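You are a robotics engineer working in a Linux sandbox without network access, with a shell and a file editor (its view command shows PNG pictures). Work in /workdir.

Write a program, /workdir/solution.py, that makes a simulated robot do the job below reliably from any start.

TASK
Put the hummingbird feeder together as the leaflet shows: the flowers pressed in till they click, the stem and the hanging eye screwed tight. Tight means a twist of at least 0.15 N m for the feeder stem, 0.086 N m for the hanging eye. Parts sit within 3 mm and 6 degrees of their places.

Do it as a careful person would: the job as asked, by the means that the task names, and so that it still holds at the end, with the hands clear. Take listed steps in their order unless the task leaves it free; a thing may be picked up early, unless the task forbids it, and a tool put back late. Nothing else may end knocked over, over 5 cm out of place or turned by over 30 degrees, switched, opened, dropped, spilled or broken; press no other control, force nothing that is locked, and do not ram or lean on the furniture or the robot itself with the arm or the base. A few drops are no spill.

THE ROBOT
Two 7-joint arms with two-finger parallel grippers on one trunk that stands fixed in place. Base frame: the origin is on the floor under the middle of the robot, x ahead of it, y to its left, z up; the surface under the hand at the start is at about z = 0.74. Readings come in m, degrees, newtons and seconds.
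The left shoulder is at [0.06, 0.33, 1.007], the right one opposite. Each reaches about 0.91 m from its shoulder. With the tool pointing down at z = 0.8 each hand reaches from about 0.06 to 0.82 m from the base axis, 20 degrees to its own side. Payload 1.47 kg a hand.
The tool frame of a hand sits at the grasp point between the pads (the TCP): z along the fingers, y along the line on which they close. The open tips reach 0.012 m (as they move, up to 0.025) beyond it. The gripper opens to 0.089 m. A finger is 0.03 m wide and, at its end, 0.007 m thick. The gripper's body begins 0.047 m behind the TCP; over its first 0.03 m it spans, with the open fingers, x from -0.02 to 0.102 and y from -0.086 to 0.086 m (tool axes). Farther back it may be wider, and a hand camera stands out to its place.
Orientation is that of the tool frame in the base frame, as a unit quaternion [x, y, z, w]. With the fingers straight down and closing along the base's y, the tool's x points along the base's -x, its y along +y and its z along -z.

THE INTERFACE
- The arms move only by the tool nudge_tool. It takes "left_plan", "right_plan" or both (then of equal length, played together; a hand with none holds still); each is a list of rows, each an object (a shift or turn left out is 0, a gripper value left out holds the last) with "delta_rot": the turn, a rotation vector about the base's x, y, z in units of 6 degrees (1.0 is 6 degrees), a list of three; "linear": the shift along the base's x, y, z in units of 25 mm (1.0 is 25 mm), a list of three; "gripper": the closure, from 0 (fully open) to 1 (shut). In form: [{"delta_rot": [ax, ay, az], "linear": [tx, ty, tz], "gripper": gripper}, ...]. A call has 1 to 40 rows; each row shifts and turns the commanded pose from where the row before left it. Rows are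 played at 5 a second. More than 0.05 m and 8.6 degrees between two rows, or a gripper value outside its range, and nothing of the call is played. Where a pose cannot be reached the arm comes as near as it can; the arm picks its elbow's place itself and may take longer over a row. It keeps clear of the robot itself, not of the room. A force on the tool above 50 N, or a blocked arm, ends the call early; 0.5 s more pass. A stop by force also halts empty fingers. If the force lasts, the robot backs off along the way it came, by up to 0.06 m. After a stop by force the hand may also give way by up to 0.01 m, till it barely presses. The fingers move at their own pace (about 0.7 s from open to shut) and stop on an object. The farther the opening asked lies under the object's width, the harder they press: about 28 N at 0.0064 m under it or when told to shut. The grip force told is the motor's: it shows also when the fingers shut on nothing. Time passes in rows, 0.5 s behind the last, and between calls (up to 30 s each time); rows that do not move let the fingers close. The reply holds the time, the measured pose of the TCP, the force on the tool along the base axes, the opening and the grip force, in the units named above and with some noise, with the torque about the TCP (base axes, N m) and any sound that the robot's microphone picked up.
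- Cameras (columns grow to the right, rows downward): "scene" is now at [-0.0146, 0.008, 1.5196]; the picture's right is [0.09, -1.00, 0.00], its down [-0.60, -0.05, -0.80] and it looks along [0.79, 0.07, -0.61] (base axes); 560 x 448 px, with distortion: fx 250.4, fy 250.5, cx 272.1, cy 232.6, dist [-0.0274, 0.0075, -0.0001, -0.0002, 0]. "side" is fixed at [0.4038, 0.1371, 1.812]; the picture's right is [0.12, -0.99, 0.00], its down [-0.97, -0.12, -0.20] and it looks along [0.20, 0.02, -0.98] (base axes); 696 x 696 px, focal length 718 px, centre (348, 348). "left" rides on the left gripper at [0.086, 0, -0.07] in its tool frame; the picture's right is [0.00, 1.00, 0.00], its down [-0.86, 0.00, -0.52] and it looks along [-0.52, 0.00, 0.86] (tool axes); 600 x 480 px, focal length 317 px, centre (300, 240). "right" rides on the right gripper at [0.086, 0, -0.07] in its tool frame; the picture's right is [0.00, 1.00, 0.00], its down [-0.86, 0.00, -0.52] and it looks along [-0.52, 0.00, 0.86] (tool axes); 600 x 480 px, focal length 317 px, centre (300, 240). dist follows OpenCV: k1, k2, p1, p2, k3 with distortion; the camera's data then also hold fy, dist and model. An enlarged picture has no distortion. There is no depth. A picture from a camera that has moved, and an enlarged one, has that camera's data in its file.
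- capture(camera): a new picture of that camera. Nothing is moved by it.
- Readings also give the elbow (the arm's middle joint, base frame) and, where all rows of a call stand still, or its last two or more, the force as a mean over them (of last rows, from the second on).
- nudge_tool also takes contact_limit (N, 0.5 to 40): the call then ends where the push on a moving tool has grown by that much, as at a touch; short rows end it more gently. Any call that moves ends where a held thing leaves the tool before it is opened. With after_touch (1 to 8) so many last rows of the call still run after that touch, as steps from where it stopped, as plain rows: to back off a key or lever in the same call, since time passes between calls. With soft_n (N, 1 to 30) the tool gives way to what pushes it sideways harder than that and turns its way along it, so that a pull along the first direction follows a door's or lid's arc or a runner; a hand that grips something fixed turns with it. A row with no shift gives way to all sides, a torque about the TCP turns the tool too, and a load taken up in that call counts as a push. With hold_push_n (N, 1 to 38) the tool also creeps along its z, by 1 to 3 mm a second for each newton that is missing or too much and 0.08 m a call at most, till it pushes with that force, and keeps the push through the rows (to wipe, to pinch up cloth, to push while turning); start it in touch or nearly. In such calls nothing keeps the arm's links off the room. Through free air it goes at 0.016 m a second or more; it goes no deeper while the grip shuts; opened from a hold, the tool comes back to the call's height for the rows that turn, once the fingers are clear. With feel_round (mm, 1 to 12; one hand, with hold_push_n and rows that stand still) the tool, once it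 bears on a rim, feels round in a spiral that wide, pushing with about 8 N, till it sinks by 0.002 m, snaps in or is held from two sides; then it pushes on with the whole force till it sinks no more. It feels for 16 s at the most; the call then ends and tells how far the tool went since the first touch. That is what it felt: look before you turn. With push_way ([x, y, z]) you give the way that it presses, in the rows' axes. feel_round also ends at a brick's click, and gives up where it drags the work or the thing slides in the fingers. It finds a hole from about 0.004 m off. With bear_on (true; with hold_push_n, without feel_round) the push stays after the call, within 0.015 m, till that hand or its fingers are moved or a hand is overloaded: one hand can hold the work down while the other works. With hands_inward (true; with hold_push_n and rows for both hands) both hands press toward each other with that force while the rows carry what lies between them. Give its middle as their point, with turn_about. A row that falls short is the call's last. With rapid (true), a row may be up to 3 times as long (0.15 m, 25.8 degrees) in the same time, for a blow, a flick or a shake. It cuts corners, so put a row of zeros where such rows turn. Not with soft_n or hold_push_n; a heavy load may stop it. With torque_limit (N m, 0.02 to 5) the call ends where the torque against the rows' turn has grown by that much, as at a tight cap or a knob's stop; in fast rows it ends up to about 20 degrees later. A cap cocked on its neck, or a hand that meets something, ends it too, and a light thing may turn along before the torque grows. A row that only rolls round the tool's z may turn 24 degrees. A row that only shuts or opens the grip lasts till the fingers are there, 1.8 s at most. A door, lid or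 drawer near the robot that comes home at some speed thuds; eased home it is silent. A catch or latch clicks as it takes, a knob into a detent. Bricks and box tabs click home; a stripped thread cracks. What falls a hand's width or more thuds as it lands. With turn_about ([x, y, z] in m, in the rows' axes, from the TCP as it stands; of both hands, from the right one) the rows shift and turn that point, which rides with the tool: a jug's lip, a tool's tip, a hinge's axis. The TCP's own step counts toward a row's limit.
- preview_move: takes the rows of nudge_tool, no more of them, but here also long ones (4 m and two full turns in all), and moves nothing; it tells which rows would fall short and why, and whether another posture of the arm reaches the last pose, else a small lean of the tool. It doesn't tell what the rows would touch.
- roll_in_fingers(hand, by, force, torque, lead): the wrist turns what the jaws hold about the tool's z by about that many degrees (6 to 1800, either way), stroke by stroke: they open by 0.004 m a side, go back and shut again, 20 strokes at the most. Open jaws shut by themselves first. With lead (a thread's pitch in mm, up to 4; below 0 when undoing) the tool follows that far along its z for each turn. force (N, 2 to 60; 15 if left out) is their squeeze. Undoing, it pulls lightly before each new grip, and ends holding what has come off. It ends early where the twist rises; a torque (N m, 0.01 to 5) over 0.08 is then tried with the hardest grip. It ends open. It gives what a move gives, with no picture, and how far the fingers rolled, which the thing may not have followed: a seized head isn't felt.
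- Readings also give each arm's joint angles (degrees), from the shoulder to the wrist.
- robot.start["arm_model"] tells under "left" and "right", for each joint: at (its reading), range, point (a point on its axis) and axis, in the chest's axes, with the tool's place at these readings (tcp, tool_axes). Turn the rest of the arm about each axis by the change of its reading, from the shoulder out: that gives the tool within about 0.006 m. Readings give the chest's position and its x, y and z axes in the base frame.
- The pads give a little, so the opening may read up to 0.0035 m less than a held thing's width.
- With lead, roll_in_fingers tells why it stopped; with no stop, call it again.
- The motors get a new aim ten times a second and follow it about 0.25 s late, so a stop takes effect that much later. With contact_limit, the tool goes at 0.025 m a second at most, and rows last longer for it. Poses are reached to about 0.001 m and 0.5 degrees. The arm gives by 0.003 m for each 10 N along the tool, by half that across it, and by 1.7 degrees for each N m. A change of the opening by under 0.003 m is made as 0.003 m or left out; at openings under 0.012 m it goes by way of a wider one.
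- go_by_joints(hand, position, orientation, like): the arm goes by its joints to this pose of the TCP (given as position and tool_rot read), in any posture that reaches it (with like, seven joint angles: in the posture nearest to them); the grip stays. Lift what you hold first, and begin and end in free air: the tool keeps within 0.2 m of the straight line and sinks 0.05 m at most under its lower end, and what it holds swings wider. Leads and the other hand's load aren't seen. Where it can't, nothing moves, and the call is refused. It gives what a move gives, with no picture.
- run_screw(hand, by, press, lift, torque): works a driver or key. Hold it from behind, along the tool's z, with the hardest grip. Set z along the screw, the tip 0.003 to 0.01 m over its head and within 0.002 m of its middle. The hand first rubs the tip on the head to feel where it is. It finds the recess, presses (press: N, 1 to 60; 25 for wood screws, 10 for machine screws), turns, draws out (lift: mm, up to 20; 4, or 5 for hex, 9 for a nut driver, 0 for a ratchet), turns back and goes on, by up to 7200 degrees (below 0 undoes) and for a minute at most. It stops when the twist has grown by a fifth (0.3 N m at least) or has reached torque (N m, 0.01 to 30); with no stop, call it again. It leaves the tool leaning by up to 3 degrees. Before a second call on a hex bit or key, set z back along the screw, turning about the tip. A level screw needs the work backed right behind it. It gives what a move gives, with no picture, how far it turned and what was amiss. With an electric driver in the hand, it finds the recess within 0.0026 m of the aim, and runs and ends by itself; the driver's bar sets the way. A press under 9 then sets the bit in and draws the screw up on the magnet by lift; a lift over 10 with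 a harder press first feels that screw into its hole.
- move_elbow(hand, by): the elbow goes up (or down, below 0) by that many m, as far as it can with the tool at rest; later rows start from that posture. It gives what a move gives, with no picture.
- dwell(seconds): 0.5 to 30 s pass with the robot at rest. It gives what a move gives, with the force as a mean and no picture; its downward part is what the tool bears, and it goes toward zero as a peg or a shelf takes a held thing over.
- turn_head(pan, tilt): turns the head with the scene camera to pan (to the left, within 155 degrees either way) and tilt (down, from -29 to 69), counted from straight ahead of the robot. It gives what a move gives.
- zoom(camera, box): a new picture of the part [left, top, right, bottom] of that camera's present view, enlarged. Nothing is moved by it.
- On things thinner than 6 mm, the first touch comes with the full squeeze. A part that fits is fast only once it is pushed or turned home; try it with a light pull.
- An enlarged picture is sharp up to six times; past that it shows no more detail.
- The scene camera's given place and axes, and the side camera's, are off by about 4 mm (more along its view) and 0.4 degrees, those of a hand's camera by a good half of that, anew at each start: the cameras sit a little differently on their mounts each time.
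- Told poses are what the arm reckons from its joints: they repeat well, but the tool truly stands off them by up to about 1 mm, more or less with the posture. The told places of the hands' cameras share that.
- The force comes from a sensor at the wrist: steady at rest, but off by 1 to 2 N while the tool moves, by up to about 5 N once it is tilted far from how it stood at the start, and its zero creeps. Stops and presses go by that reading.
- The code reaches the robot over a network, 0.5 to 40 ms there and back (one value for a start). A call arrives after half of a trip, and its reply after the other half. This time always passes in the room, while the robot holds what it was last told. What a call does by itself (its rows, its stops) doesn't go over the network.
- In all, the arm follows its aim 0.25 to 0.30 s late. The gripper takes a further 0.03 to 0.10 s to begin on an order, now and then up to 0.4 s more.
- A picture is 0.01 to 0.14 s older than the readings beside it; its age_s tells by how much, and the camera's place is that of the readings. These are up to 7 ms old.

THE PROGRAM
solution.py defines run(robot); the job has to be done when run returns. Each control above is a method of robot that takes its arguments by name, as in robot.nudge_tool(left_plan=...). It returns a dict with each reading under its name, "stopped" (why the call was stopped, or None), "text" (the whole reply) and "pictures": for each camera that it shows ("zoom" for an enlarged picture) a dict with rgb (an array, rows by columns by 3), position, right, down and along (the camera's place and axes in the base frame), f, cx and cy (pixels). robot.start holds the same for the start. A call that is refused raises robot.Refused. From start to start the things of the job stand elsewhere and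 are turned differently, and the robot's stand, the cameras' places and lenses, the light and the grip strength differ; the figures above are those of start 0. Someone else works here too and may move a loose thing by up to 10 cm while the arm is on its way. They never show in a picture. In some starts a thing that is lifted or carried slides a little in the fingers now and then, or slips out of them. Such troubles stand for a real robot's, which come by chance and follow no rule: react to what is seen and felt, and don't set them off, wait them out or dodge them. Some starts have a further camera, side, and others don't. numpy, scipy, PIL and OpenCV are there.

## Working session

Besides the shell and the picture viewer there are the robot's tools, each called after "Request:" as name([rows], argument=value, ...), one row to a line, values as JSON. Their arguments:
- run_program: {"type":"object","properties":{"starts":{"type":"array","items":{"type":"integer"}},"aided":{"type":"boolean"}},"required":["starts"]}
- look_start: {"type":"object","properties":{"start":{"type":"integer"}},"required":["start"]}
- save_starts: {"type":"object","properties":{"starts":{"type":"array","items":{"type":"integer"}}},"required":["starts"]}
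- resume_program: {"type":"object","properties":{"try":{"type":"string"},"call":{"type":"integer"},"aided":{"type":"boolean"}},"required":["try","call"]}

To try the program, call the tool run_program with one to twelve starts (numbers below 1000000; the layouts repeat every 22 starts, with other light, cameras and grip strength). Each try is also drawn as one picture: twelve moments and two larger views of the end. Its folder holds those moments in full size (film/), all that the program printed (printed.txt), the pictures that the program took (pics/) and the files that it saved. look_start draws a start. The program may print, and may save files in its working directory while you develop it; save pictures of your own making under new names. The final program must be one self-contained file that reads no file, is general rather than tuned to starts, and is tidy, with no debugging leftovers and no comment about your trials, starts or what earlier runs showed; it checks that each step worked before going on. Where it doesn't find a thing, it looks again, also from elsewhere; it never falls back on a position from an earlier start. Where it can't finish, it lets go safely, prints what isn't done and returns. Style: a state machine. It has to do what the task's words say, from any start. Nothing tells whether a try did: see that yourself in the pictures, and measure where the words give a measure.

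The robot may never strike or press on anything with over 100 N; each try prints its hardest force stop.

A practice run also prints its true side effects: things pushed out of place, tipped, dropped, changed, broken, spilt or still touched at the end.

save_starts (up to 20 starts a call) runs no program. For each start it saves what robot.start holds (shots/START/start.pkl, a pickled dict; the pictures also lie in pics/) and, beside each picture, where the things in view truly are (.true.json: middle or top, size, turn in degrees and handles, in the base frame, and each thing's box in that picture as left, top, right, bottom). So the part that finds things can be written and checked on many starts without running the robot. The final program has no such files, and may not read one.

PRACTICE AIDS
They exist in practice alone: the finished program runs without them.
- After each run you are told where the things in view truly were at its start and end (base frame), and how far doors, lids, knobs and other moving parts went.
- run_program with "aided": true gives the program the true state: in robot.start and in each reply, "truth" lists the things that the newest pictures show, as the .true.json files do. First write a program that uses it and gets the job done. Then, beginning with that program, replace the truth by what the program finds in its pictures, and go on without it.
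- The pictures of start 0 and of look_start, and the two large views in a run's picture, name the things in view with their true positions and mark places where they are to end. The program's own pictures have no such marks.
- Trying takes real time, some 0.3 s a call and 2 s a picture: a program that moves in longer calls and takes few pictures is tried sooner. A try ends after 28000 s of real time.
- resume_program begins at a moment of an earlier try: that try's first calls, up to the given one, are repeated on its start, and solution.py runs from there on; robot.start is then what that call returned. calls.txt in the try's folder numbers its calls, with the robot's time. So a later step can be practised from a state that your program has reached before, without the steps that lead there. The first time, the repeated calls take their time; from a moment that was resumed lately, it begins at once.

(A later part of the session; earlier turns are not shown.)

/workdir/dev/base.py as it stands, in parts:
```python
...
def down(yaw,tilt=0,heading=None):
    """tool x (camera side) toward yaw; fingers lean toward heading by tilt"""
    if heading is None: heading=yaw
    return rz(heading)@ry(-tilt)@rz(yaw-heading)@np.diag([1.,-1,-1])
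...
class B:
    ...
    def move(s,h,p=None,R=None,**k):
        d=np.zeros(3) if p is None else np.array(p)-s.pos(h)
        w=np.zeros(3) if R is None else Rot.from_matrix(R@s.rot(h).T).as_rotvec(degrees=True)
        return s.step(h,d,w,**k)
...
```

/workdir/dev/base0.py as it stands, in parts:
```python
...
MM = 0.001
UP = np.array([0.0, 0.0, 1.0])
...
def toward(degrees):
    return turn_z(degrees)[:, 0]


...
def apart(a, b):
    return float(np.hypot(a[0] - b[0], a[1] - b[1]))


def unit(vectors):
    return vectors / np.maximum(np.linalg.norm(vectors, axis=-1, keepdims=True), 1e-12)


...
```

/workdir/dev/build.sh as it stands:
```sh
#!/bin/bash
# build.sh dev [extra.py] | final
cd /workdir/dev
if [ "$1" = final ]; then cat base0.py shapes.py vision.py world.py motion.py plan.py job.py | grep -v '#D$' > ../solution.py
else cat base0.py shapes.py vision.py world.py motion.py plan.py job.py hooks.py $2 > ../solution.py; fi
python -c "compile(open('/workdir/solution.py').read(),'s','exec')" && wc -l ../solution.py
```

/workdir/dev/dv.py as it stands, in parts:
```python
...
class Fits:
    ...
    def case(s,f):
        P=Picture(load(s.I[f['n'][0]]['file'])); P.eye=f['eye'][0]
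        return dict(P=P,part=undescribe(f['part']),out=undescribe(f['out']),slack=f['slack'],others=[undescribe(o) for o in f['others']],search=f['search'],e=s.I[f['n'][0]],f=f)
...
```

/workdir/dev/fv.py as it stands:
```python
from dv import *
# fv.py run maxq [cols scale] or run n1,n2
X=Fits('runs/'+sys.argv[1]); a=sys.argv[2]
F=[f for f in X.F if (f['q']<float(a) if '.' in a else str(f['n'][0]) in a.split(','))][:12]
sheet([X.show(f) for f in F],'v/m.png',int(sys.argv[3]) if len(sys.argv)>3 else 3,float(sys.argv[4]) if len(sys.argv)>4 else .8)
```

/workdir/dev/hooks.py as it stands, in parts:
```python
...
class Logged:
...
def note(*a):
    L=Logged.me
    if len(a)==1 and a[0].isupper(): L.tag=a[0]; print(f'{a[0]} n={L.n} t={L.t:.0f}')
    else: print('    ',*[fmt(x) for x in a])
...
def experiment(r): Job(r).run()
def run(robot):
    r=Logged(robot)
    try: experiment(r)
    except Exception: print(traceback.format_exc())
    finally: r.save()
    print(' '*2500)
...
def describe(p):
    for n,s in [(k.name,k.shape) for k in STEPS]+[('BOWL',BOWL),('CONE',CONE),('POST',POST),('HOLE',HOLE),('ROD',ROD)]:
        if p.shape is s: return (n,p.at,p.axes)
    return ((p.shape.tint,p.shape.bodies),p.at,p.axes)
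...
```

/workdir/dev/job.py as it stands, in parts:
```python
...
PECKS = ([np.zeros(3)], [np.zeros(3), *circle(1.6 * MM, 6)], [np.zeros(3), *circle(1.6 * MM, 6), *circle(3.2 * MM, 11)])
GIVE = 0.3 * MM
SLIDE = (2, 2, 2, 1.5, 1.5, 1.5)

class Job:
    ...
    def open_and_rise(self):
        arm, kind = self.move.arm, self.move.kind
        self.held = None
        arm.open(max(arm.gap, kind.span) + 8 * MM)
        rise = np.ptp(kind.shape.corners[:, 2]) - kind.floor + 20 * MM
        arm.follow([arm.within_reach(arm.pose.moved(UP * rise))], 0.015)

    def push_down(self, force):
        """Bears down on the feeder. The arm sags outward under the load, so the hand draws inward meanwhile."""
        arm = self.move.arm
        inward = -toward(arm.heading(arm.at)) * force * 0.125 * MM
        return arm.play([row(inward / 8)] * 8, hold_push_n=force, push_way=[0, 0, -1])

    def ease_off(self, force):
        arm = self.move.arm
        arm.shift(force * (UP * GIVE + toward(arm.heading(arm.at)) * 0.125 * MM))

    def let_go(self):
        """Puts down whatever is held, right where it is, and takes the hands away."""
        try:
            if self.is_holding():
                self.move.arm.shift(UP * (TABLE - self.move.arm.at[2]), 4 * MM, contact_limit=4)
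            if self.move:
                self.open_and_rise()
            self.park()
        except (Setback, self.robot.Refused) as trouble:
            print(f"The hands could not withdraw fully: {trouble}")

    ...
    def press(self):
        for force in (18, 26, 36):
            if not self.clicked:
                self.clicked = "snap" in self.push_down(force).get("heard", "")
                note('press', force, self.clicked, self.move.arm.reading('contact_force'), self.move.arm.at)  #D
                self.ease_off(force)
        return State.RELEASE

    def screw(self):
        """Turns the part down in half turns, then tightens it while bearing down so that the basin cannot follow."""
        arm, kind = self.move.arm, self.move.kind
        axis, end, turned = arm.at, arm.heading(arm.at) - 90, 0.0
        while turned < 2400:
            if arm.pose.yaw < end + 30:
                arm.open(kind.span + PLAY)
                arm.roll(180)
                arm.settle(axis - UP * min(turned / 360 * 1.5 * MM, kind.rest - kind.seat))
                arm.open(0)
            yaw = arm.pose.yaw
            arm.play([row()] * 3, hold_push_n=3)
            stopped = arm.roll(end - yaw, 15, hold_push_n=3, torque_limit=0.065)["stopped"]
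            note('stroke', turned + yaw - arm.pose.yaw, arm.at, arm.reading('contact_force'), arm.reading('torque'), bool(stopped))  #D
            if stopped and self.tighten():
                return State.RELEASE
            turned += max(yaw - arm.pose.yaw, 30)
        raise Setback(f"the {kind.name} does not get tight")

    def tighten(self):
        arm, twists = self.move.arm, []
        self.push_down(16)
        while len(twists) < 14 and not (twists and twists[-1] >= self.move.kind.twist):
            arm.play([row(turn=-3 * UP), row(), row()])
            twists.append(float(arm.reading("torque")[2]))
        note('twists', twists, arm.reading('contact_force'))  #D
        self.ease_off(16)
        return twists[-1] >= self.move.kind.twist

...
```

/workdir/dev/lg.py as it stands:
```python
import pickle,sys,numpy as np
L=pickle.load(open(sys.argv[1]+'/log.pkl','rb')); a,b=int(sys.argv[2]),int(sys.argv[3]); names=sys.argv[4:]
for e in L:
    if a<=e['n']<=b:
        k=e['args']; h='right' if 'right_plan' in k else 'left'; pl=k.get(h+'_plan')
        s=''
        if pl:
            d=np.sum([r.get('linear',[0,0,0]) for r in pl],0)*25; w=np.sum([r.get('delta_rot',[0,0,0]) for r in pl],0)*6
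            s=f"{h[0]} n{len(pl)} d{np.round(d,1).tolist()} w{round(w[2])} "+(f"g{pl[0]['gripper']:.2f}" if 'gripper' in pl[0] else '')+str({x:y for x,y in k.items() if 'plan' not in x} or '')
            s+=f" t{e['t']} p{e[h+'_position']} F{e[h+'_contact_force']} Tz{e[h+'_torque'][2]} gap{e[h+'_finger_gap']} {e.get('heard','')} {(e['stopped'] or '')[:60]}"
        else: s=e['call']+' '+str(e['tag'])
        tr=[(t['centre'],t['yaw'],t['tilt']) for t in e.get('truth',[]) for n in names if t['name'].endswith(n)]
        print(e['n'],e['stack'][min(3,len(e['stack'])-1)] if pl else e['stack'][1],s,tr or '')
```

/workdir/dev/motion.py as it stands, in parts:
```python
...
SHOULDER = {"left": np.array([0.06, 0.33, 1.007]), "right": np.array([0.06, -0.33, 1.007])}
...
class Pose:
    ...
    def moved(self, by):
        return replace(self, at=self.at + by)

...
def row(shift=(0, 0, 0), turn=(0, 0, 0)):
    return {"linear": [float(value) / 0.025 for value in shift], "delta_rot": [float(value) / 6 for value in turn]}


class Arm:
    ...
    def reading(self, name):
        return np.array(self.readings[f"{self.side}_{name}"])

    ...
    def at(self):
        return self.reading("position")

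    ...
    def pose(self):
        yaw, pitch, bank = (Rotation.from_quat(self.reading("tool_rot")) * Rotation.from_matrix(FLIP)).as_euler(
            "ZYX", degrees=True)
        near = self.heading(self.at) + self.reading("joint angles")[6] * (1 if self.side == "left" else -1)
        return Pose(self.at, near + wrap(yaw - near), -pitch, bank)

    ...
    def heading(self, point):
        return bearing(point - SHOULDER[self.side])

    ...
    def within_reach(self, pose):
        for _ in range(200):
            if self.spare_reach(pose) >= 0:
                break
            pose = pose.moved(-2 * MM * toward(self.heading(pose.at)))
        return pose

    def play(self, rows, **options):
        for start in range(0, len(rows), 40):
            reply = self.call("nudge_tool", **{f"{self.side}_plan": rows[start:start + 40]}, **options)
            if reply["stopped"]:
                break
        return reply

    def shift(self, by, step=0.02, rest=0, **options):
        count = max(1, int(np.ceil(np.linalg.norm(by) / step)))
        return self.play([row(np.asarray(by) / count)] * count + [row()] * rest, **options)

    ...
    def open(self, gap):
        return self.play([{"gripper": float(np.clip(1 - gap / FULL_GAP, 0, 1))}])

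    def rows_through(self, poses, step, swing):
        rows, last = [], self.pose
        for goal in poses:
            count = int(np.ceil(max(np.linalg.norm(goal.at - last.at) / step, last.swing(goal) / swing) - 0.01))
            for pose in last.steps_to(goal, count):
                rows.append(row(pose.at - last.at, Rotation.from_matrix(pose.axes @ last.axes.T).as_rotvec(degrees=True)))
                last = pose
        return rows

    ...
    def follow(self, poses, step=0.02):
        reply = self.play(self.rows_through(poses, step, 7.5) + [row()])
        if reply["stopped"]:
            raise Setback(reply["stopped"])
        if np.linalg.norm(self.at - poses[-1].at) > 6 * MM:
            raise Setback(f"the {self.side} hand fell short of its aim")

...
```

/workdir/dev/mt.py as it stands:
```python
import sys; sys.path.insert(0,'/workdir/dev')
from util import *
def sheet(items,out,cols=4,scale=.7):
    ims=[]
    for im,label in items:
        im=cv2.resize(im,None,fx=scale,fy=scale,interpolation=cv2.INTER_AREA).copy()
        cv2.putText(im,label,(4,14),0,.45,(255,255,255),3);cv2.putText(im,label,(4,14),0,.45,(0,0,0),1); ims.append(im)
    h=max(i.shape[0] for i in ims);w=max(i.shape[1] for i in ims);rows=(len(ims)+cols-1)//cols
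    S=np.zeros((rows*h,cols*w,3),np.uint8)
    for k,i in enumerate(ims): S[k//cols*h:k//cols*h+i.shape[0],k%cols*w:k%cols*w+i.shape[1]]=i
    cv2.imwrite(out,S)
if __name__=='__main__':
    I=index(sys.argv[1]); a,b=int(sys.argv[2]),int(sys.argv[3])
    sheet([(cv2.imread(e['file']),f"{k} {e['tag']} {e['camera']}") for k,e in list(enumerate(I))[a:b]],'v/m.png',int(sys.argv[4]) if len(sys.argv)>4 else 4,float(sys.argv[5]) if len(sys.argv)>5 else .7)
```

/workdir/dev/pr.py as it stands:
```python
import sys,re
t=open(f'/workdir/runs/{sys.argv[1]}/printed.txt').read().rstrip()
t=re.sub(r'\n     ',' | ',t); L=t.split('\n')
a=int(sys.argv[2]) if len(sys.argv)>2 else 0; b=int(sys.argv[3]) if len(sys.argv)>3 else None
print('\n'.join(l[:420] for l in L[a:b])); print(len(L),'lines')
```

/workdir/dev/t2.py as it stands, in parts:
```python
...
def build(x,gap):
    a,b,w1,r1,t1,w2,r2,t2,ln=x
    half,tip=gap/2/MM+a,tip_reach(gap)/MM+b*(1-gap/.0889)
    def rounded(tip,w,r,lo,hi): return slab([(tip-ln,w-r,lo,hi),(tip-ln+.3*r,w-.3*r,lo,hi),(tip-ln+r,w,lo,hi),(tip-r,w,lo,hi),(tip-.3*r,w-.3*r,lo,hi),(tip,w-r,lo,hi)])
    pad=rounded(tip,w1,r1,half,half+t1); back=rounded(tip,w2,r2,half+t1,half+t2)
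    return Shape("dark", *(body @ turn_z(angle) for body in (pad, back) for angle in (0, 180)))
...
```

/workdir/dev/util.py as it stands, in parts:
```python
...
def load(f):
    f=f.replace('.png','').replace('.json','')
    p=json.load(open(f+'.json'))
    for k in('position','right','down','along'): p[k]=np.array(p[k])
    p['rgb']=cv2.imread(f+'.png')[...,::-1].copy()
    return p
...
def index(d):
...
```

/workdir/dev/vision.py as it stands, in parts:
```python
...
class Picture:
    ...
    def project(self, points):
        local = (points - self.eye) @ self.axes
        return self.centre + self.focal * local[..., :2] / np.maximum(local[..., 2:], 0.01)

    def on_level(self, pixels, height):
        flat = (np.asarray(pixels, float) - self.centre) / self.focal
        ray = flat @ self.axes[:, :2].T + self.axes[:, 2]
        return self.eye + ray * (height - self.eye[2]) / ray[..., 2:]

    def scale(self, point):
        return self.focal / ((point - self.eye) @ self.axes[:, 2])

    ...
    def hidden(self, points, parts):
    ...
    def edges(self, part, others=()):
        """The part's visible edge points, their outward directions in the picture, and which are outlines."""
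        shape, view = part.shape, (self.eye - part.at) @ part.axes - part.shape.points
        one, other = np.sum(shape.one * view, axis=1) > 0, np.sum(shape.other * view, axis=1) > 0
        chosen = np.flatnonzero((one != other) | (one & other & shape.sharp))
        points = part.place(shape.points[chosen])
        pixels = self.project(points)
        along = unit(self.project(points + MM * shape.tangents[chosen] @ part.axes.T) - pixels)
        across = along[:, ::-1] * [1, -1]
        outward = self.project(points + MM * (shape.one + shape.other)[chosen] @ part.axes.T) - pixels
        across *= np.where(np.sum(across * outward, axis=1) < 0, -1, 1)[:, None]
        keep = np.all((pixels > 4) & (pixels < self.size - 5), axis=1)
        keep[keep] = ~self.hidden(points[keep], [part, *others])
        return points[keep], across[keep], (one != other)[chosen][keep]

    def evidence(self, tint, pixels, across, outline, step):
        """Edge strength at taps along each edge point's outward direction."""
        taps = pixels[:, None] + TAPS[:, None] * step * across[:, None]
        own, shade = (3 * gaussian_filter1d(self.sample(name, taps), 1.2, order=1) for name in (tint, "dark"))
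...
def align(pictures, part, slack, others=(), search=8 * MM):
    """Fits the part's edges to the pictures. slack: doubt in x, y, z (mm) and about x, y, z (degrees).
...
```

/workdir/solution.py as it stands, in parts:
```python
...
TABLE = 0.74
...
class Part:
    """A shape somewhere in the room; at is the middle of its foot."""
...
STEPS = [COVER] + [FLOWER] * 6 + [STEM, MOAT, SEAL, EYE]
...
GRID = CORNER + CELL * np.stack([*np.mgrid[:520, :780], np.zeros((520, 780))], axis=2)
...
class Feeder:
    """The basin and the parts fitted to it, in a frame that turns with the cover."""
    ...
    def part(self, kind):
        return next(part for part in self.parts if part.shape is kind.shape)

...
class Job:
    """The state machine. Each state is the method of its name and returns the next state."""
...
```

View /workdir/v/m.png

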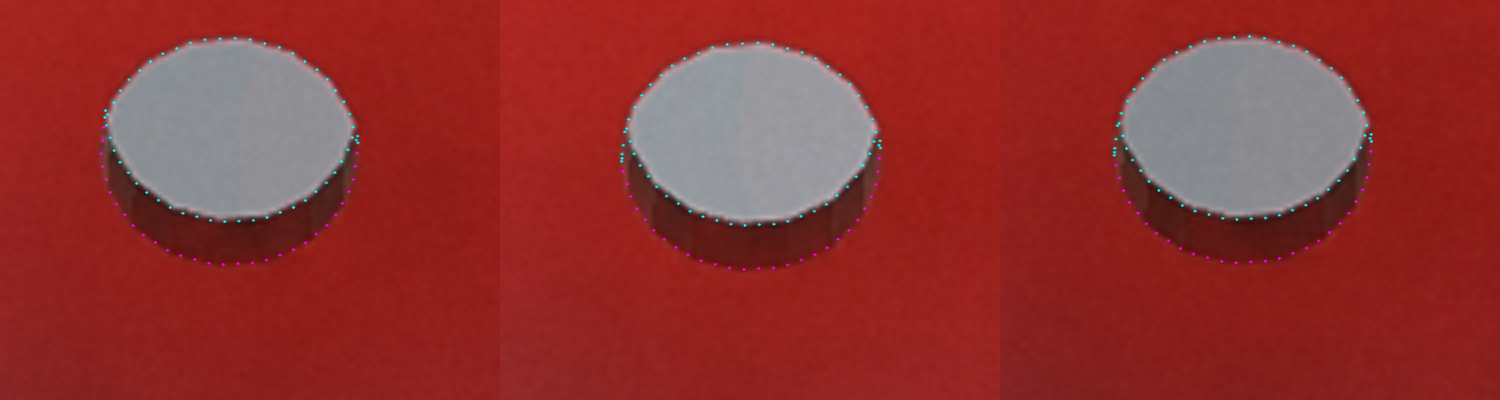

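```bash
cd /workdir; python dev/lg.py runs/018_start0 50 58 | cut -c1-300; python dev/lg.py runs/018_start0 80 90 | cut -c1-300; python - <<'E'
import pickle
L=pickle.load(open('/workdir/runs/018_start0/log.pkl','rb'))
for e in L:
    if e['n'] in(53,54,56): print(e['text'][:700])
E
```

```text
50 look zoom AIM 
51 insert l n5 d[17.4, -5.5, -10.2] w0  t76.1 p[0.7202, 0.1433, 0.8289] F[-0.1, 0.1, 0.0] Tz0.01 gap0.0296   
52 insert l n8 d[0.0, 0.0, -17.7] w0 {'contact_limit': 3} t78.4 p[0.72, 0.1433, 0.8145] F[-0.1, -0.2, 0.5] Tz0.01 gap0.0296  stopped in row 8 (left hand): the force on the tool changed  
53 press l n8 d[-2.2, 0.6, 0.0] w0 {'hold_push_n': 18, 'push_way': [0, 0, -1]} t80.6 p[0.7214, 0.1431, 0.8134] F[-4.2, 1.7, 17.7] Tz-0.01 gap0.0296 snap  
54 ease_off l n1 d[2.2, -0.6, 5.4] w0  t81.3 p[0.7215, 0.1428, 0.8134] F[-3.9, 1.8, 11.9] Tz-0.02 gap0.0296   
55 open_and_rise l n1 d[0, 0, 0] w0 g0.56 t83.1 p[0.7211, 0.1429, 0.8134] F[0.2, 0.0, -0.1] Tz0.0 gap0.0392   
56 open_and_rise l n3 d[0.0, 0.0, 27.4] w0  t84.2 p[0.7198, 0.1428, 0.831] F[-0.1, 0.0, 0.1] Tz0.01 gap0.0392   
57 open_and_rise l n1 d[0, 0, 0] w0 g0.47 t85.1 p[0.7198, 0.1429, 0.8309] F[0.1, 0.1, 0.1] Tz0.01 gap0.0472   
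58 open_and_rise l n3 d[0.0, 0.0, 27.4] w0  t86.3 p[0.72, 0.1434, 0.859] F[-0.1, 0.2, -0.2] Tz0.0 gap0.0472   
80 press l n8 d[-2.2, 0.6, 0.0] w0 {'hold_push_n': 18, 'push_way': [0, 0, -1]} t121.9 p[0.7231, 0.1434, 0.8153] F[-3.7, 2.0, 18.1] Tz-0.04 gap0.0296   
81 ease_off l n1 d[2.2, -0.6, 5.4] w0  t122.7 p[0.7234, 0.143, 0.8154] F[-3.4, 2.3, 12.8] Tz-0.02 gap0.0296   
82 press l n8 d[-3.1, 0.9, 0.0] w0 {'hold_push_n': 26, 'push_way': [0, 0, -1]} t124.8 p[0.7255, 0.1436, 0.815] F[-1.5, 1.6, 25.3] Tz0.01 gap0.03   
83 ease_off l n1 d[3.1, -0.9, 7.8] w0  t125.5 p[0.7256, 0.1435, 0.815] F[-1.6, 2.4, 17.8] Tz-0.01 gap0.03   
84 press l n8 d[-4.3, 1.2, 0.0] w0 {'hold_push_n': 36, 'push_way': [0, 0, -1]} t127.7 p[0.7271, 0.144, 0.8134] F[-3.5, 3.2, 35.6] Tz-0.03 gap0.03   
85 ease_off l n1 d[4.3, -1.2, 10.8] w0  t128.4 p[0.7273, 0.1437, 0.8133] F[-2.7, 2.2, 23.2] Tz-0.02 gap0.03   
86 open_and_rise l n1 d[0, 0, 0] w0 g0.56 t129.8 p[0.7274, 0.1436, 0.8124] F[0.2, 0.0, 0.2] Tz0.0 gap0.0384   
87 open_and_rise l n3 d[0.0, 0.0, 27.4] w0  t131.0 p[0.7211, 0.144, 0.8184] F[0.2, 0.2, -0.1] Tz-0.01 gap0.0384   
88 open_and_rise l n1 d[0, 0, 0] w0 g0.48 t131.9 p[0.7213, 0.1442, 0.8194] F[0.0, 0.1, -0.2] Tz0.0 gap0.0464   
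89 open_and_rise l n3 d[0.0, 0.0, 27.4] w0  t133.0 p[0.7209, 0.1437, 0.8462] F[0.0, 0.1, 0.4] Tz0.0 gap0.0464   
90 travel l n19 d[-360.9, 476.3, 123.8] w46  t137.6 p[0.3594, 0.6211, 0.9707] F[0.1, 0.0, 0.0] Tz0.0 gap0.0464   
t: 80.6
left_position: [0.7214, 0.1431, 0.8134]
left_tool_rot: [0.991, -0.136, 0.006, 0.001]
left_contact_force: [-4.2, 1.7, 17.7]
left_torque: [0.01, 0.13, -0.01]
left_finger_gap: 0.0296
left_grip_force: 27.5
left_joint angles: [15.7, 53.6, 0.1, 62.3, -0.1, 63.4, 0.2]
left_elbow: [0.317, 0.2579, 1.1389]
right_position: [0.4196, -0.4502, 0.9685]
right_tool_rot: [1.0, 0.003, 0.0, -0.001]
right_contact_force: [0.2, 0.2, -0.1]
right_torque: [-0.03, 0.04, 0.01]
right_finger_gap: 0.0888
right_grip_force: 0.0
right_joint angles: [38.0, -27.9, -49.8, 133.3, -22.6, 67.3, 0.5]
right_elbow: [-0.0001, -0.4272, 1.2819]
left joints allow a turn about the tool's z of: [190.0, -190.0]
chest position: [-0.0
t: 81.3
left_position: [0.7215, 0.1428, 0.8134]
left_tool_rot: [0.991, -0.137, 0.003, -0.001]
left_contact_force: [-3.9, 1.8, 11.9]
left_torque: [0.01, 0.12, -0.02]
left_finger_gap: 0.0296
left_grip_force: 28.2
left_joint angles: [15.9, 54.0, 0.0, 61.5, -0.3, 64.2, 0.3]
left_elbow: [0.3178, 0.2569, 1.1371]
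right_position: [0.4198, -0.4501, 0.9685]
right_tool_rot: [1.0, 0.003, 0.0, -0.001]
right_contact_force: [0.3, 0.1, 0.0]
right_torque: [-0.01, 0.04, 0.01]
right_finger_gap: 0.0888
right_grip_force: 0.1
right_joint angles: [38.0, -27.9, -49.8, 133.3, -22.6, 67.3, 0.5]
right_elbow: [-0.0001, -0.4272, 1.2819]
left joints allow a turn about the tool's z of: [190.0, -190.0]
chest position: [-0.
t: 84.2
left_position: [0.7198, 0.1428, 0.831]
left_tool_rot: [0.991, -0.137, -0.001, 0.0]
left_contact_force: [-0.1, 0.0, 0.1]
left_torque: [0.0, -0.02, 0.01]
left_finger_gap: 0.0392
left_grip_force: 0.1
left_joint angles: [15.8, 52.7, 0.1, 60.7, -0.2, 66.7, 0.2]
left_elbow: [0.315, 0.258, 1.1431]
right_position: [0.4201, -0.4501, 0.9683]
right_tool_rot: [1.0, 0.003, 0.0, -0.001]
right_contact_force: [0.1, 0.1, 0.0]
right_torque: [-0.01, 0.02, 0.0]
right_finger_gap: 0.0888
right_grip_force: 0.0
right_joint angles: [38.0, -27.8, -49.8, 133.3, -22.6, 67.3, 0.5]
right_elbow: [-0.0001, -0.4272, 1.2819]
left joints allow a turn about the tool's z of: [190.0, -190.0]
chest position: [-0.0, 0.0003
```

```bash
cd /workdir; python - <<'E'
s=open('dev/job.py').read()
a=s.index('    def push_down(self'); b=s.index('    def let_go(')
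s=s[:a]+s[b:]
s=s.replace('''                self.clicked = "snap" in self.push_down(force).get("heard", "")
                note('press', force, self.clicked, self.move.arm.reading('contact_force'), self.move.arm.at)  #D
                self.ease_off(force)
''','''                self.clicked = "snap" in self.move.arm.bear_down(force).get("heard", "")
                note('press', force, self.clicked, self.move.arm.reading('contact_force'), self.move.arm.at)  #D
        self.move.arm.bear_down(LIGHTLY)
        note('eased', self.move.arm.reading('contact_force'), self.move.arm.at)  #D
''')
s=s.replace("self.push_down(16)","arm.bear_down(16)").replace("self.ease_off(16)","arm.bear_down(LIGHTLY)")
s=s.replace("GIVE = 0.3 * MM\n","LIGHTLY = 3\n").replace("hold_push_n=3","hold_push_n=LIGHTLY")
s=s.replace('''        arm.follow([arm.within_reach(arm.pose.moved(UP * rise))], 0.015)
''','''        clear = arm.within_reach(arm.pose.moved(UP * rise))
        arm.shift(UP * 10 * MM, rest=1)
        arm.follow([clear], 0.015)
''')
open('dev/job.py','w').write(s)
s=open('dev/motion.py').read()
s=s.replace('''    def rows_through(''','''    def bear_down(self, force):
        """Presses straight down. The arm sags outward under the load, so it aims inward by as much."""
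        sag = (SHOULDER[self.side][2] + 0.05 - self.at[2]) / apart(self.at, SHOULDER[self.side])
        way = -unit(UP + sag * toward(self.heading(self.at)))
        return self.play([row()] * 8, hold_push_n=force, push_way=way.tolist())

    def rows_through(''')
open('dev/motion.py','w').write(s)
E
dev/build.sh dev
```

```text
1536 ../solution.py
```

Request:
run_program(starts=[0,1], aided=true)

```text
start 0: the program ran to its end; ended at 469 s after 325 calls; force stops 0; side effects: none; picture: runs/019_start0/film.png
truly, at the start (base frame, m): feeder basin middle [0.663, 0.133, 0.778], turned -88.0 degrees; feeder cover middle [0.654, 0.436, 0.755], turned -80.0 degrees; ant moat middle [0.813, -0.096, 0.753], turned -86.0 degrees; moat seal middle [0.705, -0.142, 0.744], turned -108.0 degrees; feeder flower middle [0.565, -0.013, 0.757], turned -83.0 degrees; feeder flower middle [0.573, -0.077, 0.757], turned -83.0 degrees; feeder flower middle [0.58, -0.14, 0.757], turned -83.0 degrees; feeder flower middle [0.629, -0.006, 0.757], turned -83.0 degrees; feeder flower middle [0.636, -0.069, 0.757], turned -83.0 degrees; feeder flower middle [0.644, -0.133, 0.757], turned -83.0 degrees; feeder stem middle [0.804, 0.016, 0.791], turned -55.0 degrees; hanging eye middle [0.814, -0.166, 0.764], turned -123.0 degrees; flower block middle [0.605, -0.073, 0.749], turned -83.0 degrees
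truly, at the end (base frame, m): feeder basin middle [0.663, 0.132, 0.778], turned -88.0 degrees; feeder cover middle [0.663, 0.131, 0.789], turned -111.0 degrees; ant moat middle [0.813, -0.096, 0.753], turned -86.0 degrees; moat seal middle [0.705, -0.142, 0.744], turned -108.0 degrees; feeder flower middle [0.719, 0.14, 0.785], turned -52.0 degrees; feeder flower middle [0.628, 0.175, 0.785], turned -63.0 degrees; feeder flower middle [0.698, 0.088, 0.785], turned -124.0 degrees; feeder flower middle [0.608, 0.123, 0.785], turned 44.0 degrees; feeder flower middle [0.643, 0.079, 0.785], turned 122.0 degrees; feeder flower middle [0.684, 0.184, 0.785], turned -13.0 degrees; feeder stem middle [0.804, 0.016, 0.791], turned -54.0 degrees; hanging eye middle [0.814, -0.166, 0.764], turned -123.0 degrees

start 1: the program ran to its end; ended at 478 s after 318 calls; force stops 0; side effects: none; picture: runs/019_start1/film.png
truly, at the start (base frame, m): feeder basin middle [0.651, 0.167, 0.778], turned -84.0 degrees; feeder cover middle [0.633, 0.433, 0.755], turned -81.0 degrees; ant moat middle [0.756, -0.095, 0.753], turned -93.0 degrees; moat seal middle [0.745, -0.177, 0.744], turned -88.0 degrees; feeder flower middle [0.603, 0.018, 0.757], turned -87.0 degrees; feeder flower middle [0.606, -0.046, 0.757], turned -87.0 degrees; feeder flower middle [0.609, -0.11, 0.757], turned -87.0 degrees; feeder flower middle [0.667, 0.021, 0.757], turned -87.0 degrees; feeder flower middle [0.67, -0.043, 0.757], turned -87.0 degrees; feeder flower middle [0.673, -0.107, 0.757], turned -87.0 degrees; feeder stem middle [0.795, -0.016, 0.791], turned -99.0 degrees; hanging eye middle [0.856, -0.172, 0.764], turned -86.0 degrees; flower block middle [0.638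, -0.044, 0.749], turned -87.0 degrees
truly, at the end (base frame, m): feeder basin middle [0.651, 0.246, 0.778], turned -84.0 degrees; feeder cover middle [0.651, 0.247, 0.789], turned -112.0 degrees; ant moat middle [0.756, -0.095, 0.753], turned -93.0 degrees; moat seal middle [0.745, -0.177, 0.744], turned -88.0 degrees; feeder flower middle [0.707, 0.255, 0.785], turned -11.0 degrees; feeder flower middle [0.596, 0.239, 0.785], turned -29.0 degrees; feeder flower middle [0.593, 0.062, 0.751], turned -176.0 degrees; feeder flower middle [0.686, 0.203, 0.785], turned -96.0 degrees; feeder flower middle [0.672, 0.299, 0.785], turned -114.0 degrees; feeder flower middle [0.63, 0.195, 0.785], turned -137.0 degrees; feeder stem middle [0.795, -0.016, 0.791], turned -99.0 degrees; hanging eye middle [0.856, -0.172, 0.764], turned -86.0 degrees
```

```bash
cd /workdir; python dev/pr.py 019_start0 | grep -E '^(PRESS|CHECK|Setback)' | cut -c1-200| head -16; python dev/pr.py 019_start0 -22; python dev/pr.py 019_start1 -46
```

```text
CHECK n=38 t=57 | feeder [0.6649 0.1318 0.7400] 11.5 vs[1.9 -1.2 -0.0 tilt 0/0] | check [-0.07 0.29 1.29] 0.938
PRESS n=60 t=86 | press 18 True [-0.20 0.80 19.30] [0.7189 0.1431 0.8134] | eased [-1.40 0.70 3.60] [0.7194 0.1429 0.8135]
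CHECK n=65 t=93 | feeder [0.6643 0.1318 0.7400] 11.6 vs[1.3 -0.2 -0.0 tilt 0/0] | check [0.68 0.12 0.27] 0.760
PRESS n=89 t=124 | press 18 True [-0.70 -0.20 20.50] [0.6270 0.1743 0.8136] | eased [0.60 -0.70 2.60] [0.6273 0.1744 0.8136]
CHECK n=94 t=131 | feeder [0.6647 0.1317 0.7400] 11.3 vs[0.7 -0.3 -0.0 tilt 0/0] | check [0.4097 0.4053 1.0447] 0.791
PRESS n=122 t=166 | press 18 True [-1.40 0.20 19.90] [0.6093 0.1211 0.8139] | eased [0.20 -0.50 2.70] [0.6095 0.1210 0.8140]
CHECK n=127 t=173 | feeder [0.6643 0.1325 0.7400] 11.3 vs[0.3 0.5 -0.0 tilt 0/0] | check [-0.15 0.42 0.42] 0.769
PRESS n=154 t=209 | press 18 True [0.30 -0.20 18.70] [0.7006 0.0903 0.8129] | eased [-0.10 0.60 2.90] [0.7009 0.0901 0.8129]
CHECK n=159 t=216 | feeder [0.6631 0.1311 0.7400] 10.4 vs[-0.9 -0.9 -0.0 tilt 0/0] | check [0.11 0.07 -0.53] 0.723
PRESS n=184 t=250 | press 18 True [0.90 0.20 18.70] [0.6431 0.0779 0.8138] | eased [-0.10 0.80 3.20] [0.6434 0.0778 0.8138]
CHECK n=189 t=257 | feeder [0.6646 0.1302 0.7400] 10.4 vs[1.6 -1.8 -0.0 tilt 0/0] | check [-1.49 -0.11 0.64] 0.740
PRESS n=213 t=290 | press 18 True [1.50 0.80 18.10] [0.6850 0.1837 0.8171] | eased [0.50 0.60 2.80] [0.6853 0.1837 0.8171]
CHECK n=218 t=297 | feeder [0.6625 0.1304 0.7400] 8.4 vs[-0.5 -1.6 -0.0 tilt 0/0] | check [-0.25 1.30 0.17] 0.757
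Setback in APPROACH: the stem is not as it was seen
Setback in GRIP: the stem is not between the fingers
Setback in GRIP: the stem is not between the fingers
SURVEY n=259 t=363 | stock 4 0.851 ()
CHOOSE n=262 t=367 | move stem left <[0.8014 0.0179 0.8130] y-23 l24> <[0.7331 0.2954 0.8130] y-3 l24> False
APPROACH n=263 t=367 | look [-3.54 0.75 0.00] 0.472 vs[0.2 -0.0 -0.0 tilt 0/0]
GRIP n=266 t=375 | gap 0.024 [27.50] [-0.40 0.10 -0.10] | gripped [-23.75 -0.10 69.86] 0.319 vs[-0.3 0.6 0.0 tilt 0/1]
Setback in GRIP: the stem is not between the fingers
RECOVER n=275 t=386
SURVEY n=278 t=390 | stock 4 0.856 ()
LOCATE n=281 t=395 | feeder [0.6639 0.1309 0.7400] 6.4 vs[0.9 -1.1 -0.0 tilt 0/0] | head offset [-0.002 -0.002 0.000]
SURVEY n=284 t=402 | stock 4 0.851 ()
CHOOSE n=287 t=406 | move stem left <[0.8012 0.0176 0.8130] y-23 l24> <[0.7331 0.2954 0.8130] y-3 l24> False
APPROACH n=288 t=406 | look [-3.63 1.12 0.00] 0.476 vs[-0.1 0.0 -0.0 tilt 0/0]
GRIP n=291 t=414 | gap 0.024 [28.00] [-0.20 0.10 -0.10] | gripped [-23.39 0.04 69.15] 0.418 vs[-0.7 -0.3 0.0 tilt 0/0]
Setback in GRIP: the stem is not between the fingers
RECOVER n=299 t=424
SURVEY n=302 t=428 | stock 4 0.854 ()
LOCATE n=305 t=433 | feeder [0.6638 0.1310 0.7400] 6.4 vs[0.8 -1.0 -0.0 tilt 0/0] | head offset [-0.002 -0.002 0.000]
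SURVEY n=308 t=439 | stock 4 0.851 ()
CHOOSE n=311 t=444 | move stem left <[0.8012 0.0178 0.8130] y-23 l24> <[0.7331 0.2954 0.8130] y-3 l24> False
APPROACH n=312 t=444 | look [-3.64 0.76 0.00] 0.462 vs[-0.0 -0.1 -0.0 tilt 0/0]
GRIP n=315 t=451 | gap 0.024 [28.10] [0.10 0.10 0.30] | gripped [-23.40 -0.34 69.14] 0.415 vs[-0.5 0.1 0.0 tilt 0/0]
Setback in GRIP: the stem is not between the fingers
Not done: stem, ant moat, seal, hanging eye
103 lines
CHOOSE n=242 t=327
STUDY n=242 t=327 | study [0.5971 0.0570 0.7520] 0.610 ([0.5934 0.0612 0.7623] 179.5 -28.4 vs[0.8 -1.5 0.3 tilt 179/180])
CHOOSE n=246 t=331
DRAW n=246 t=331 | draw [0.000 0.080 0.000] | gap 0.028 [28.00] [0.60 0.00 0.20] | feeder [0.6509 0.2472 0.7400] 7.5 vs[-0.1 1.2 -0.0 tilt 0/0]
SURVEY n=255 t=350 | stock 4 0.822 ([0.5875 0.0610 0.7520])
CHOOSE n=258 t=354
STUDY n=258 t=354 | study [0.5875 0.0610 0.7520] 0.601 ([0.5938 0.0609 0.7631] 179.9 20.8 vs[1.0 -1.8 1.1 tilt 180/180])
CHOOSE n=263 t=362
Setback in CHOOSE: there is no way to take the flower
RECOVER n=263 t=362
SURVEY n=263 t=362 | stock 4 0.820 ([0.5875 0.0610 0.7520])
LOCATE n=266 t=372 | feeder [0.6510 0.2458 0.7400] 7.7 vs[0.0 -0.2 -0.0 tilt 0/0] | head offset [0.005 0.002 0.000]
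SURVEY n=268 t=376 | stock 4 0.820 ([0.5868 0.0625 0.7520])
CHOOSE n=271 t=380
STUDY n=271 t=380 | study [0.5868 0.0625 0.7520] 0.615 ([0.5937 0.0614 0.7623] 179.8 56.5 vs[0.9 -1.2 0.3 tilt 180/180])
CHOOSE n=275 t=387
Setback in CHOOSE: there is no way to take the flower
RECOVER n=275 t=387
SURVEY n=275 t=387 | stock 4 0.819 ([0.5870 0.0625 0.7520])
LOCATE n=278 t=396 | feeder [0.6515 0.2467 0.7400] 7.7 vs[0.5 0.7 -0.0 tilt 0/0] | head offset [0.006 0.002 0.000]
SURVEY n=280 t=400 | stock 4 0.816 ([0.5875 0.0619 0.7520])
CHOOSE n=283 t=404
STUDY n=283 t=404 | study [0.5875 0.0619 0.7520] 0.607 ([0.5934 0.0614 0.7620] 179.7 52.7 vs[0.6 -1.2 0.1 tilt 180/180])
CHOOSE n=287 t=411
Setback in CHOOSE: there is no way to take the flower
RECOVER n=287 t=411
SURVEY n=287 t=411 | stock 4 0.819 ([0.5874 0.0618 0.7520])
LOCATE n=290 t=420 | feeder [0.6512 0.2463 0.7400] 7.8 vs[0.2 0.3 -0.0 tilt 0/0] | head offset [0.006 0.003 0.000]
SURVEY n=292 t=424 | stock 4 0.821 ([0.5874 0.0627 0.7520])
CHOOSE n=295 t=428
STUDY n=295 t=428 | study [0.5874 0.0627 0.7520] 0.403 ([0.6099 0.0558 0.7495] 103.6 155.4 vs[4.7 0.9 -10.5 tilt 104/180])
CHOOSE n=299 t=435
SEARCH n=299 t=435 | stock 4 0.821 ([0.5984 0.0601 0.7520] [0.6179 -0.1015 0.7700] [0.6137 -0.0410 0.7700])
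CHOOSE n=301 t=441
STUDY n=301 t=441 | study [0.5984 0.0601 0.7520] 0.563 ([0.5936 0.0611 0.7627] 179.1 -10.3 vs[1.1 -1.6 0.6 tilt 179/180])
CHOOSE n=305 t=444
Setback in CHOOSE: there is no way to take the flower
RECOVER n=305 t=444
SURVEY n=305 t=444 | stock 4 0.821 ([0.5874 0.0627 0.7520])
LOCATE n=308 t=454 | feeder [0.6509 0.2462 0.7400] 7.7 vs[-0.1 0.2 -0.0 tilt 0/0] | head offset [0.005 0.003 0.000]
SURVEY n=310 t=458 | stock 4 0.820 ([0.5870 0.0630 0.7520])
CHOOSE n=313 t=462
STUDY n=313 t=462 | study [0.5870 0.0630 0.7520] 0.631 ([0.5932 0.0615 0.7617] 179.7 51.6 vs[0.5 -1.0 -0.2 tilt 180/180])
CHOOSE n=317 t=469
Setback in CHOOSE: there is no way to take the flower
Not done: flower, stem, ant moat, seal, hanging eye
119 lines
```

```bash
cd /workdir; python dev/fv.py 019_start0 266,275,291 3 1
```

```text
(no output)
```

View /workdir/v/m.png

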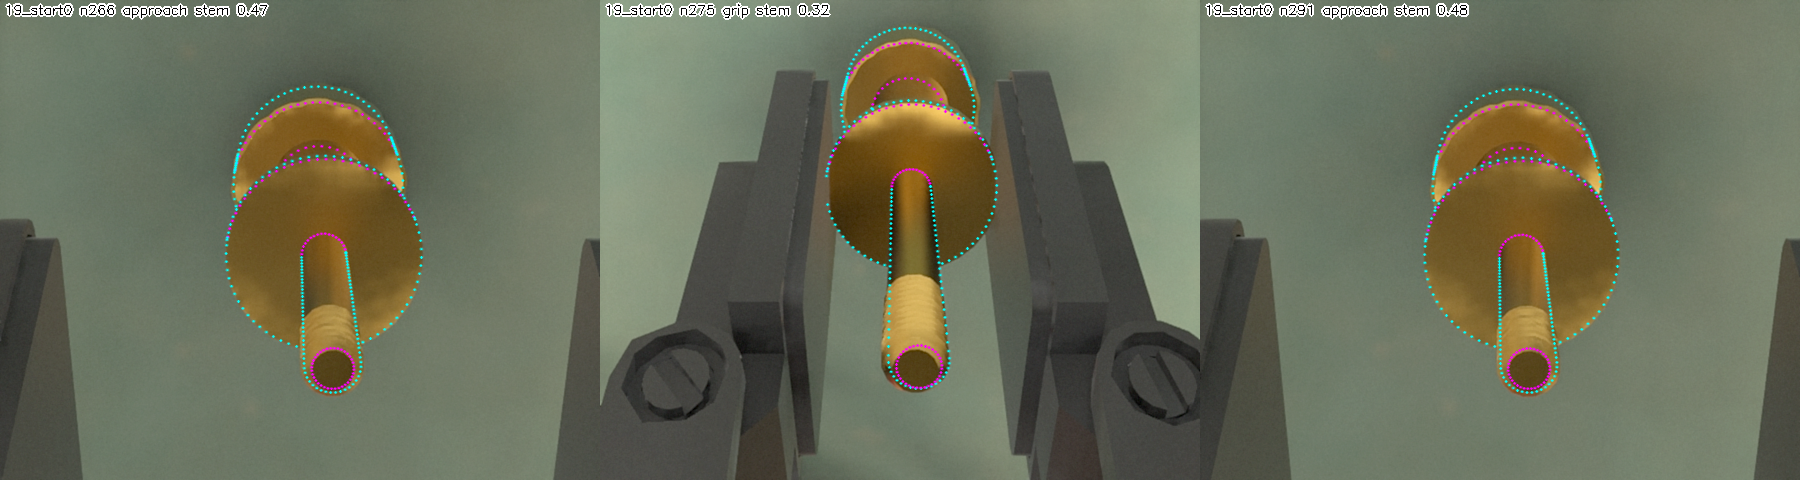

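```bash
cd /workdir; python dev/pr.py 019_start1 | grep -E -B3 -A6 '^Setback' | head -24 | cut -c1-260; grep -c . runs/019_start1/calls.txt; python - <<'E'
import pickle
L=pickle.load(open('/workdir/runs/019_start1/log.pkl','rb'))
for e in L:
    if e.get('stopped') and 'force on the tool changed' not in e['stopped']: print(e['n'],e['stopped'],e.get('heard'),e['left_position'],e['left_finger_gap'],len(e['args'].get('left_plan',[])))
E
```

```text
APPROACH n=142 t=184 | look [-1.41 -2.40 0.00] 0.837 vs[-0.5 -0.4 -0.0 tilt 0/0]
GRIP n=145 t=191 | gap 0.030 [27.50] [0.50 -0.40 0.10] | gripped [0.82 0.10 39.20] 0.811 vs[-0.3 -0.7 -0.0 tilt 0/0] | bias [-0.27 -0.06 0.24]
AIM n=151 t=197
Setback in AIM: stopped in row 13 (left hand): the held thing left the tool; the commanded pose is now the measured one
RECOVER n=152 t=200
SURVEY n=155 t=204 | stock 6 0.815 ([0.5884 0.0629 0.7520])
LOCATE n=158 t=208 | feeder [0.6510 0.1661 0.7400] 11.0 vs[0.0 -0.9 -0.0 tilt 0/0] | head offset [0.006 0.001 0.000]
SURVEY n=161 t=214 | stock 6 0.820 ([0.5878 0.0612 0.7520])
CHOOSE n=164 t=218
STUDY n=164 t=218 | study [0.5878 0.0612 0.7520] 0.641 ([0.5935 0.0612 0.7624] 179.8 -10.1 vs[0.8 -1.4 0.4 tilt 180/180])
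--
CHOOSE n=258 t=354
STUDY n=258 t=354 | study [0.5875 0.0610 0.7520] 0.601 ([0.5938 0.0609 0.7631] 179.9 20.8 vs[1.0 -1.8 1.1 tilt 180/180])
CHOOSE n=263 t=362
Setback in CHOOSE: there is no way to take the flower
RECOVER n=263 t=362
SURVEY n=263 t=362 | stock 4 0.820 ([0.5875 0.0610 0.7520])
LOCATE n=266 t=372 | feeder [0.6510 0.2458 0.7400] 7.7 vs[0.0 -0.2 -0.0 tilt 0/0] | head offset [0.005 0.002 0.000]
SURVEY n=268 t=376 | stock 4 0.820 ([0.5868 0.0625 0.7520])
CHOOSE n=271 t=380
STUDY n=271 t=380 | study [0.5868 0.0625 0.7520] 0.615 ([0.5937 0.0614 0.7623] 179.8 56.5 vs[0.9 -1.2 0.3 tilt 180/180])
CHOOSE n=275 t=387
Setback in CHOOSE: there is no way to take the flower
RECOVER n=275 t=387
318
152 stopped in row 13 (left hand): the held thing left the tool; the commanded pose is now the measured one None [0.6314, 0.0437, 0.8753] 0.0 25
```

```bash
cd /workdir; mkdir -p data/c1; cp -r runs/019_start1/{log.pkl,fits.pkl,pics} data/c1/; python - <<'E'
s=open('dev/vision.py').read()
s=s.replace('''        outward = self.project(points + MM * (shape.one + shape.other)[chosen] @ part.axes.T) - pixels
        across *= np.where(np.sum(across * outward, axis=1) < 0, -1, 1)[:, None]
        keep = np.all((pixels > 4) & (pixels < self.size - 5), axis=1)
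        keep[keep] = ~self.hidden(points[keep], [part, *others])
        return points[keep], across[keep], (one != other)[chosen][keep]
''','''        outward = self.project(points + MM * (shape.one + shape.other)[chosen] @ part.axes.T) - pixels
        across *= np.where(np.sum(across * outward, axis=1) < 0, -1, 1)[:, None]
        keep = np.all((pixels > 4) & (pixels < self.size - 5), axis=1)
        keep[keep] = ~self.hidden(points[keep], [part, *others])
        outline = keep & (one != other)[chosen]
        beside = self.eye + 10 * self.rays(pixels[outline] + across[outline] * 0.7 * MM * self.scale(part.middle))
        outline[outline] = ~self.hidden(beside, [part, *(one for one in others if one.shape.tint == shape.tint != "dark")])
        return points[keep], across[keep], outline[keep]
''')
s=s.replace('''    def on_level(self, pixels, height):
        flat = (np.asarray(pixels, float) - self.centre) / self.focal
        ray = flat @ self.axes[:, :2].T + self.axes[:, 2]
''','''    def rays(self, pixels):
        return (np.asarray(pixels, float) - self.centre) / self.focal @ self.axes[:, :2].T + self.axes[:, 2]

    def on_level(self, pixels, height):
        ray = self.rays(pixels)
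''')
s=s.replace("and which are outlines.","and which are on its outline.")
open('dev/vision.py','w').write(s)
s=open('dev/hooks.py').read()
s+='''
SNAPS={}
_survey=Job.survey
def survey(j):
    L=Logged.me; f=j.feeder
    SNAPS[L.n]=dict(feeder=f and (f.frame.at,f.frame.axes,[describe(p) for p in f.fitted],f.measured),head=j.head.offset.copy(),cams=[a.camera_offset for a in j.arms])
    return _survey(j)
Job.survey=survey
_save2=Logged.save
def save(s):
    _save2(s); st={k:v for k,v in s.start.items() if k not in('pictures','truth','text')}
    st['pictures']={c:dict(p,rgb=p['rgb'].shape) for c,p in s.start['pictures'].items()}
    pickle.dump((st,SNAPS),open('snaps.pkl','wb'))
Logged.save=save
def restored(r,blob):
    import base64
    st,sn=pickle.loads(base64.b64decode(blob)); now={k:v for k,v in r.start.items() if k!='pictures'}
    for p in st['pictures'].values(): p['rgb']=np.zeros(p['rgb'],np.uint8)
    r.start=st; j=Job(r); j.arms[0].readings.update({k:v for k,v in r.log[0].items() if k.startswith(('left_','right_'))})
    j.head.offset=sn['head']
    for a,c in zip(j.arms,sn['cams']): a.camera_offset=c
    if sn['feeder']:
        at,axes,fitted,measured=sn['feeder']; j.feeder=Feeder(at); j.feeder.frame.axes=axes; j.feeder.measured=measured
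        j.feeder.fitted=[Part(next(k.shape for k in STEPS if k.name==n),a,x) for n,a,x in fitted]
    j.ground=np.full(GRID.shape[:2],TABLE+.11,np.float32)
    return j
'''
open('dev/hooks.py','w').write(s)
E
cat > dev/resume.py <<'E'
# resume.py RUN fitted_count [extra.py]: builds solution.py that goes on from the first survey with that many parts fitted; prints the call
import sys,pickle,base64,os
st,S=pickle.load(open(f'/workdir/runs/{sys.argv[1]}/snaps.pkl','rb')); k=int(sys.argv[2])
n=k if k>12 else min(n for n,s in S.items() if s['feeder'] and s['feeder'][3] and len(s['feeder'][2])==k)
x=f"BLOB={base64.b64encode(pickle.dumps((st,S[n])))!r}\ndef experiment(r): restored(r,BLOB).run()\n"
for f in sys.argv[3:]: x+=open(f).read()
open('/workdir/dev/_extra.py','w').write(x); os.system('/workdir/dev/build.sh dev _extra.py'); print('log call',n)
E
cat > dev/t14.py <<'E'
from dv import *
import collections,time
R=collections.defaultdict(list); t0=time.time()
for d in sys.argv[1:]:
    X=Fits(d)
    for f in X.F:
        c=X.case(f); p,q=align([c['P']],c['part'],c['slack'],c['others'],c['search'])
        qs=[align([c['P']],c['part'].moved(s),c['slack'],c['others'],c['search'])[1] for s in ([.022,0,0],[0,-.022,0])]
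        R[f['by'],f['name'],f['slack'][2]>0].append((f['q'],q,max(qs),np.linalg.norm(p.middle-c['out'].middle)/MM))
for k,v in sorted(R.items()):
    v=np.array(v); print(k,len(v),'old min/med',v[:,0].min().round(2),np.median(v[:,0]).round(2),'new',v[:,1].min().round(2),np.median(v[:,1]).round(2),'wrong max',v[:,2].max().round(2),'moved',v[:,3].max().round(2))
print(time.time()-t0)
E
python dev/t14.py runs/019_start0 runs/019_start1; head -5 runs/019_start0/calls.txt; tail -2 runs/019_start0/calls.txt
```

```text
('aim', 'HOLE', False) 11 old min/med 0.95 0.96 new 0.95 0.96 wrong max 0.32 moved 0.0
('approach', 'cover', False) 2 old min/med 0.79 0.8 new 0.95 0.95 wrong max 0.95 moved 0.07
('approach', 'flower', False) 12 old min/med 0.8 0.85 new 0.73 0.78 wrong max 0.11 moved 0.1
('approach', 'stem', False) 5 old min/med 0.41 0.47 new 0.47 0.54 wrong max 0.04 moved 0.09
('calibrate', 'fingers', True) 2 old min/med 0.5 0.54 new 0.49 0.55 wrong max 0.16 moved 0.03
('check', 'POST', True) 2 old min/med 0.91 0.92 new 0.91 0.92 wrong max 0.27 moved 0.0
('check', 'flower', True) 11 old min/med 0.7 0.75 new 0.36 0.6 wrong max 0.13 moved 0.17
('grip', 'cover', False) 2 old min/med 0.68 0.69 new 0.76 0.79 wrong max 0.15 moved 0.07
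('grip', 'cover', True) 2 old min/med 0.7 0.71 new 0.79 0.81 wrong max 0.14 moved 0.13
('grip', 'flower', False) 12 old min/med 0.7 0.77 new 0.43 0.58 wrong max 0.12 moved 0.1
('grip', 'flower', True) 12 old min/med 0.7 0.78 new 0.41 0.56 wrong max 0.11 moved 0.26
('grip', 'stem', False) 4 old min/med 0.32 0.38 new 0.41 0.5 wrong max 0.1 moved 0.11
('measure_cover', 'cover', False) 46 old min/med 0.67 0.8 new 0.71 0.92 wrong max 0.95 moved 0.26
('measure_feeder', 'CONE', False) 2 old min/med 0.91 0.92 new 0.91 0.92 wrong max 0.91 moved 0.0
('measure_feeder', 'POST', False) 2 old min/med 0.97 0.98 new 0.97 0.98 wrong max 0.03 moved 0.0
('sense_held', 'cover', False) 2 old min/med 0.55 0.6 new 0.62 0.67 wrong max 0.15 moved 0.08
('sense_held', 'flower', False) 11 old min/med 0.15 0.77 new 0.07 0.65 wrong max 0.1 moved 4.03
('sense_held', 'flower', True) 4 old min/med 0.61 0.79 new 0.49 0.65 wrong max 0.1 moved 0.15
23.58980679512024
1 1.2 s turn_head
2 1.2 s capture
3 7.6 s nudge_tool
4 13.3 s nudge_tool
5 13.3 s zoom
324 463.4 s nudge_tool
325 468.5 s nudge_tool
```

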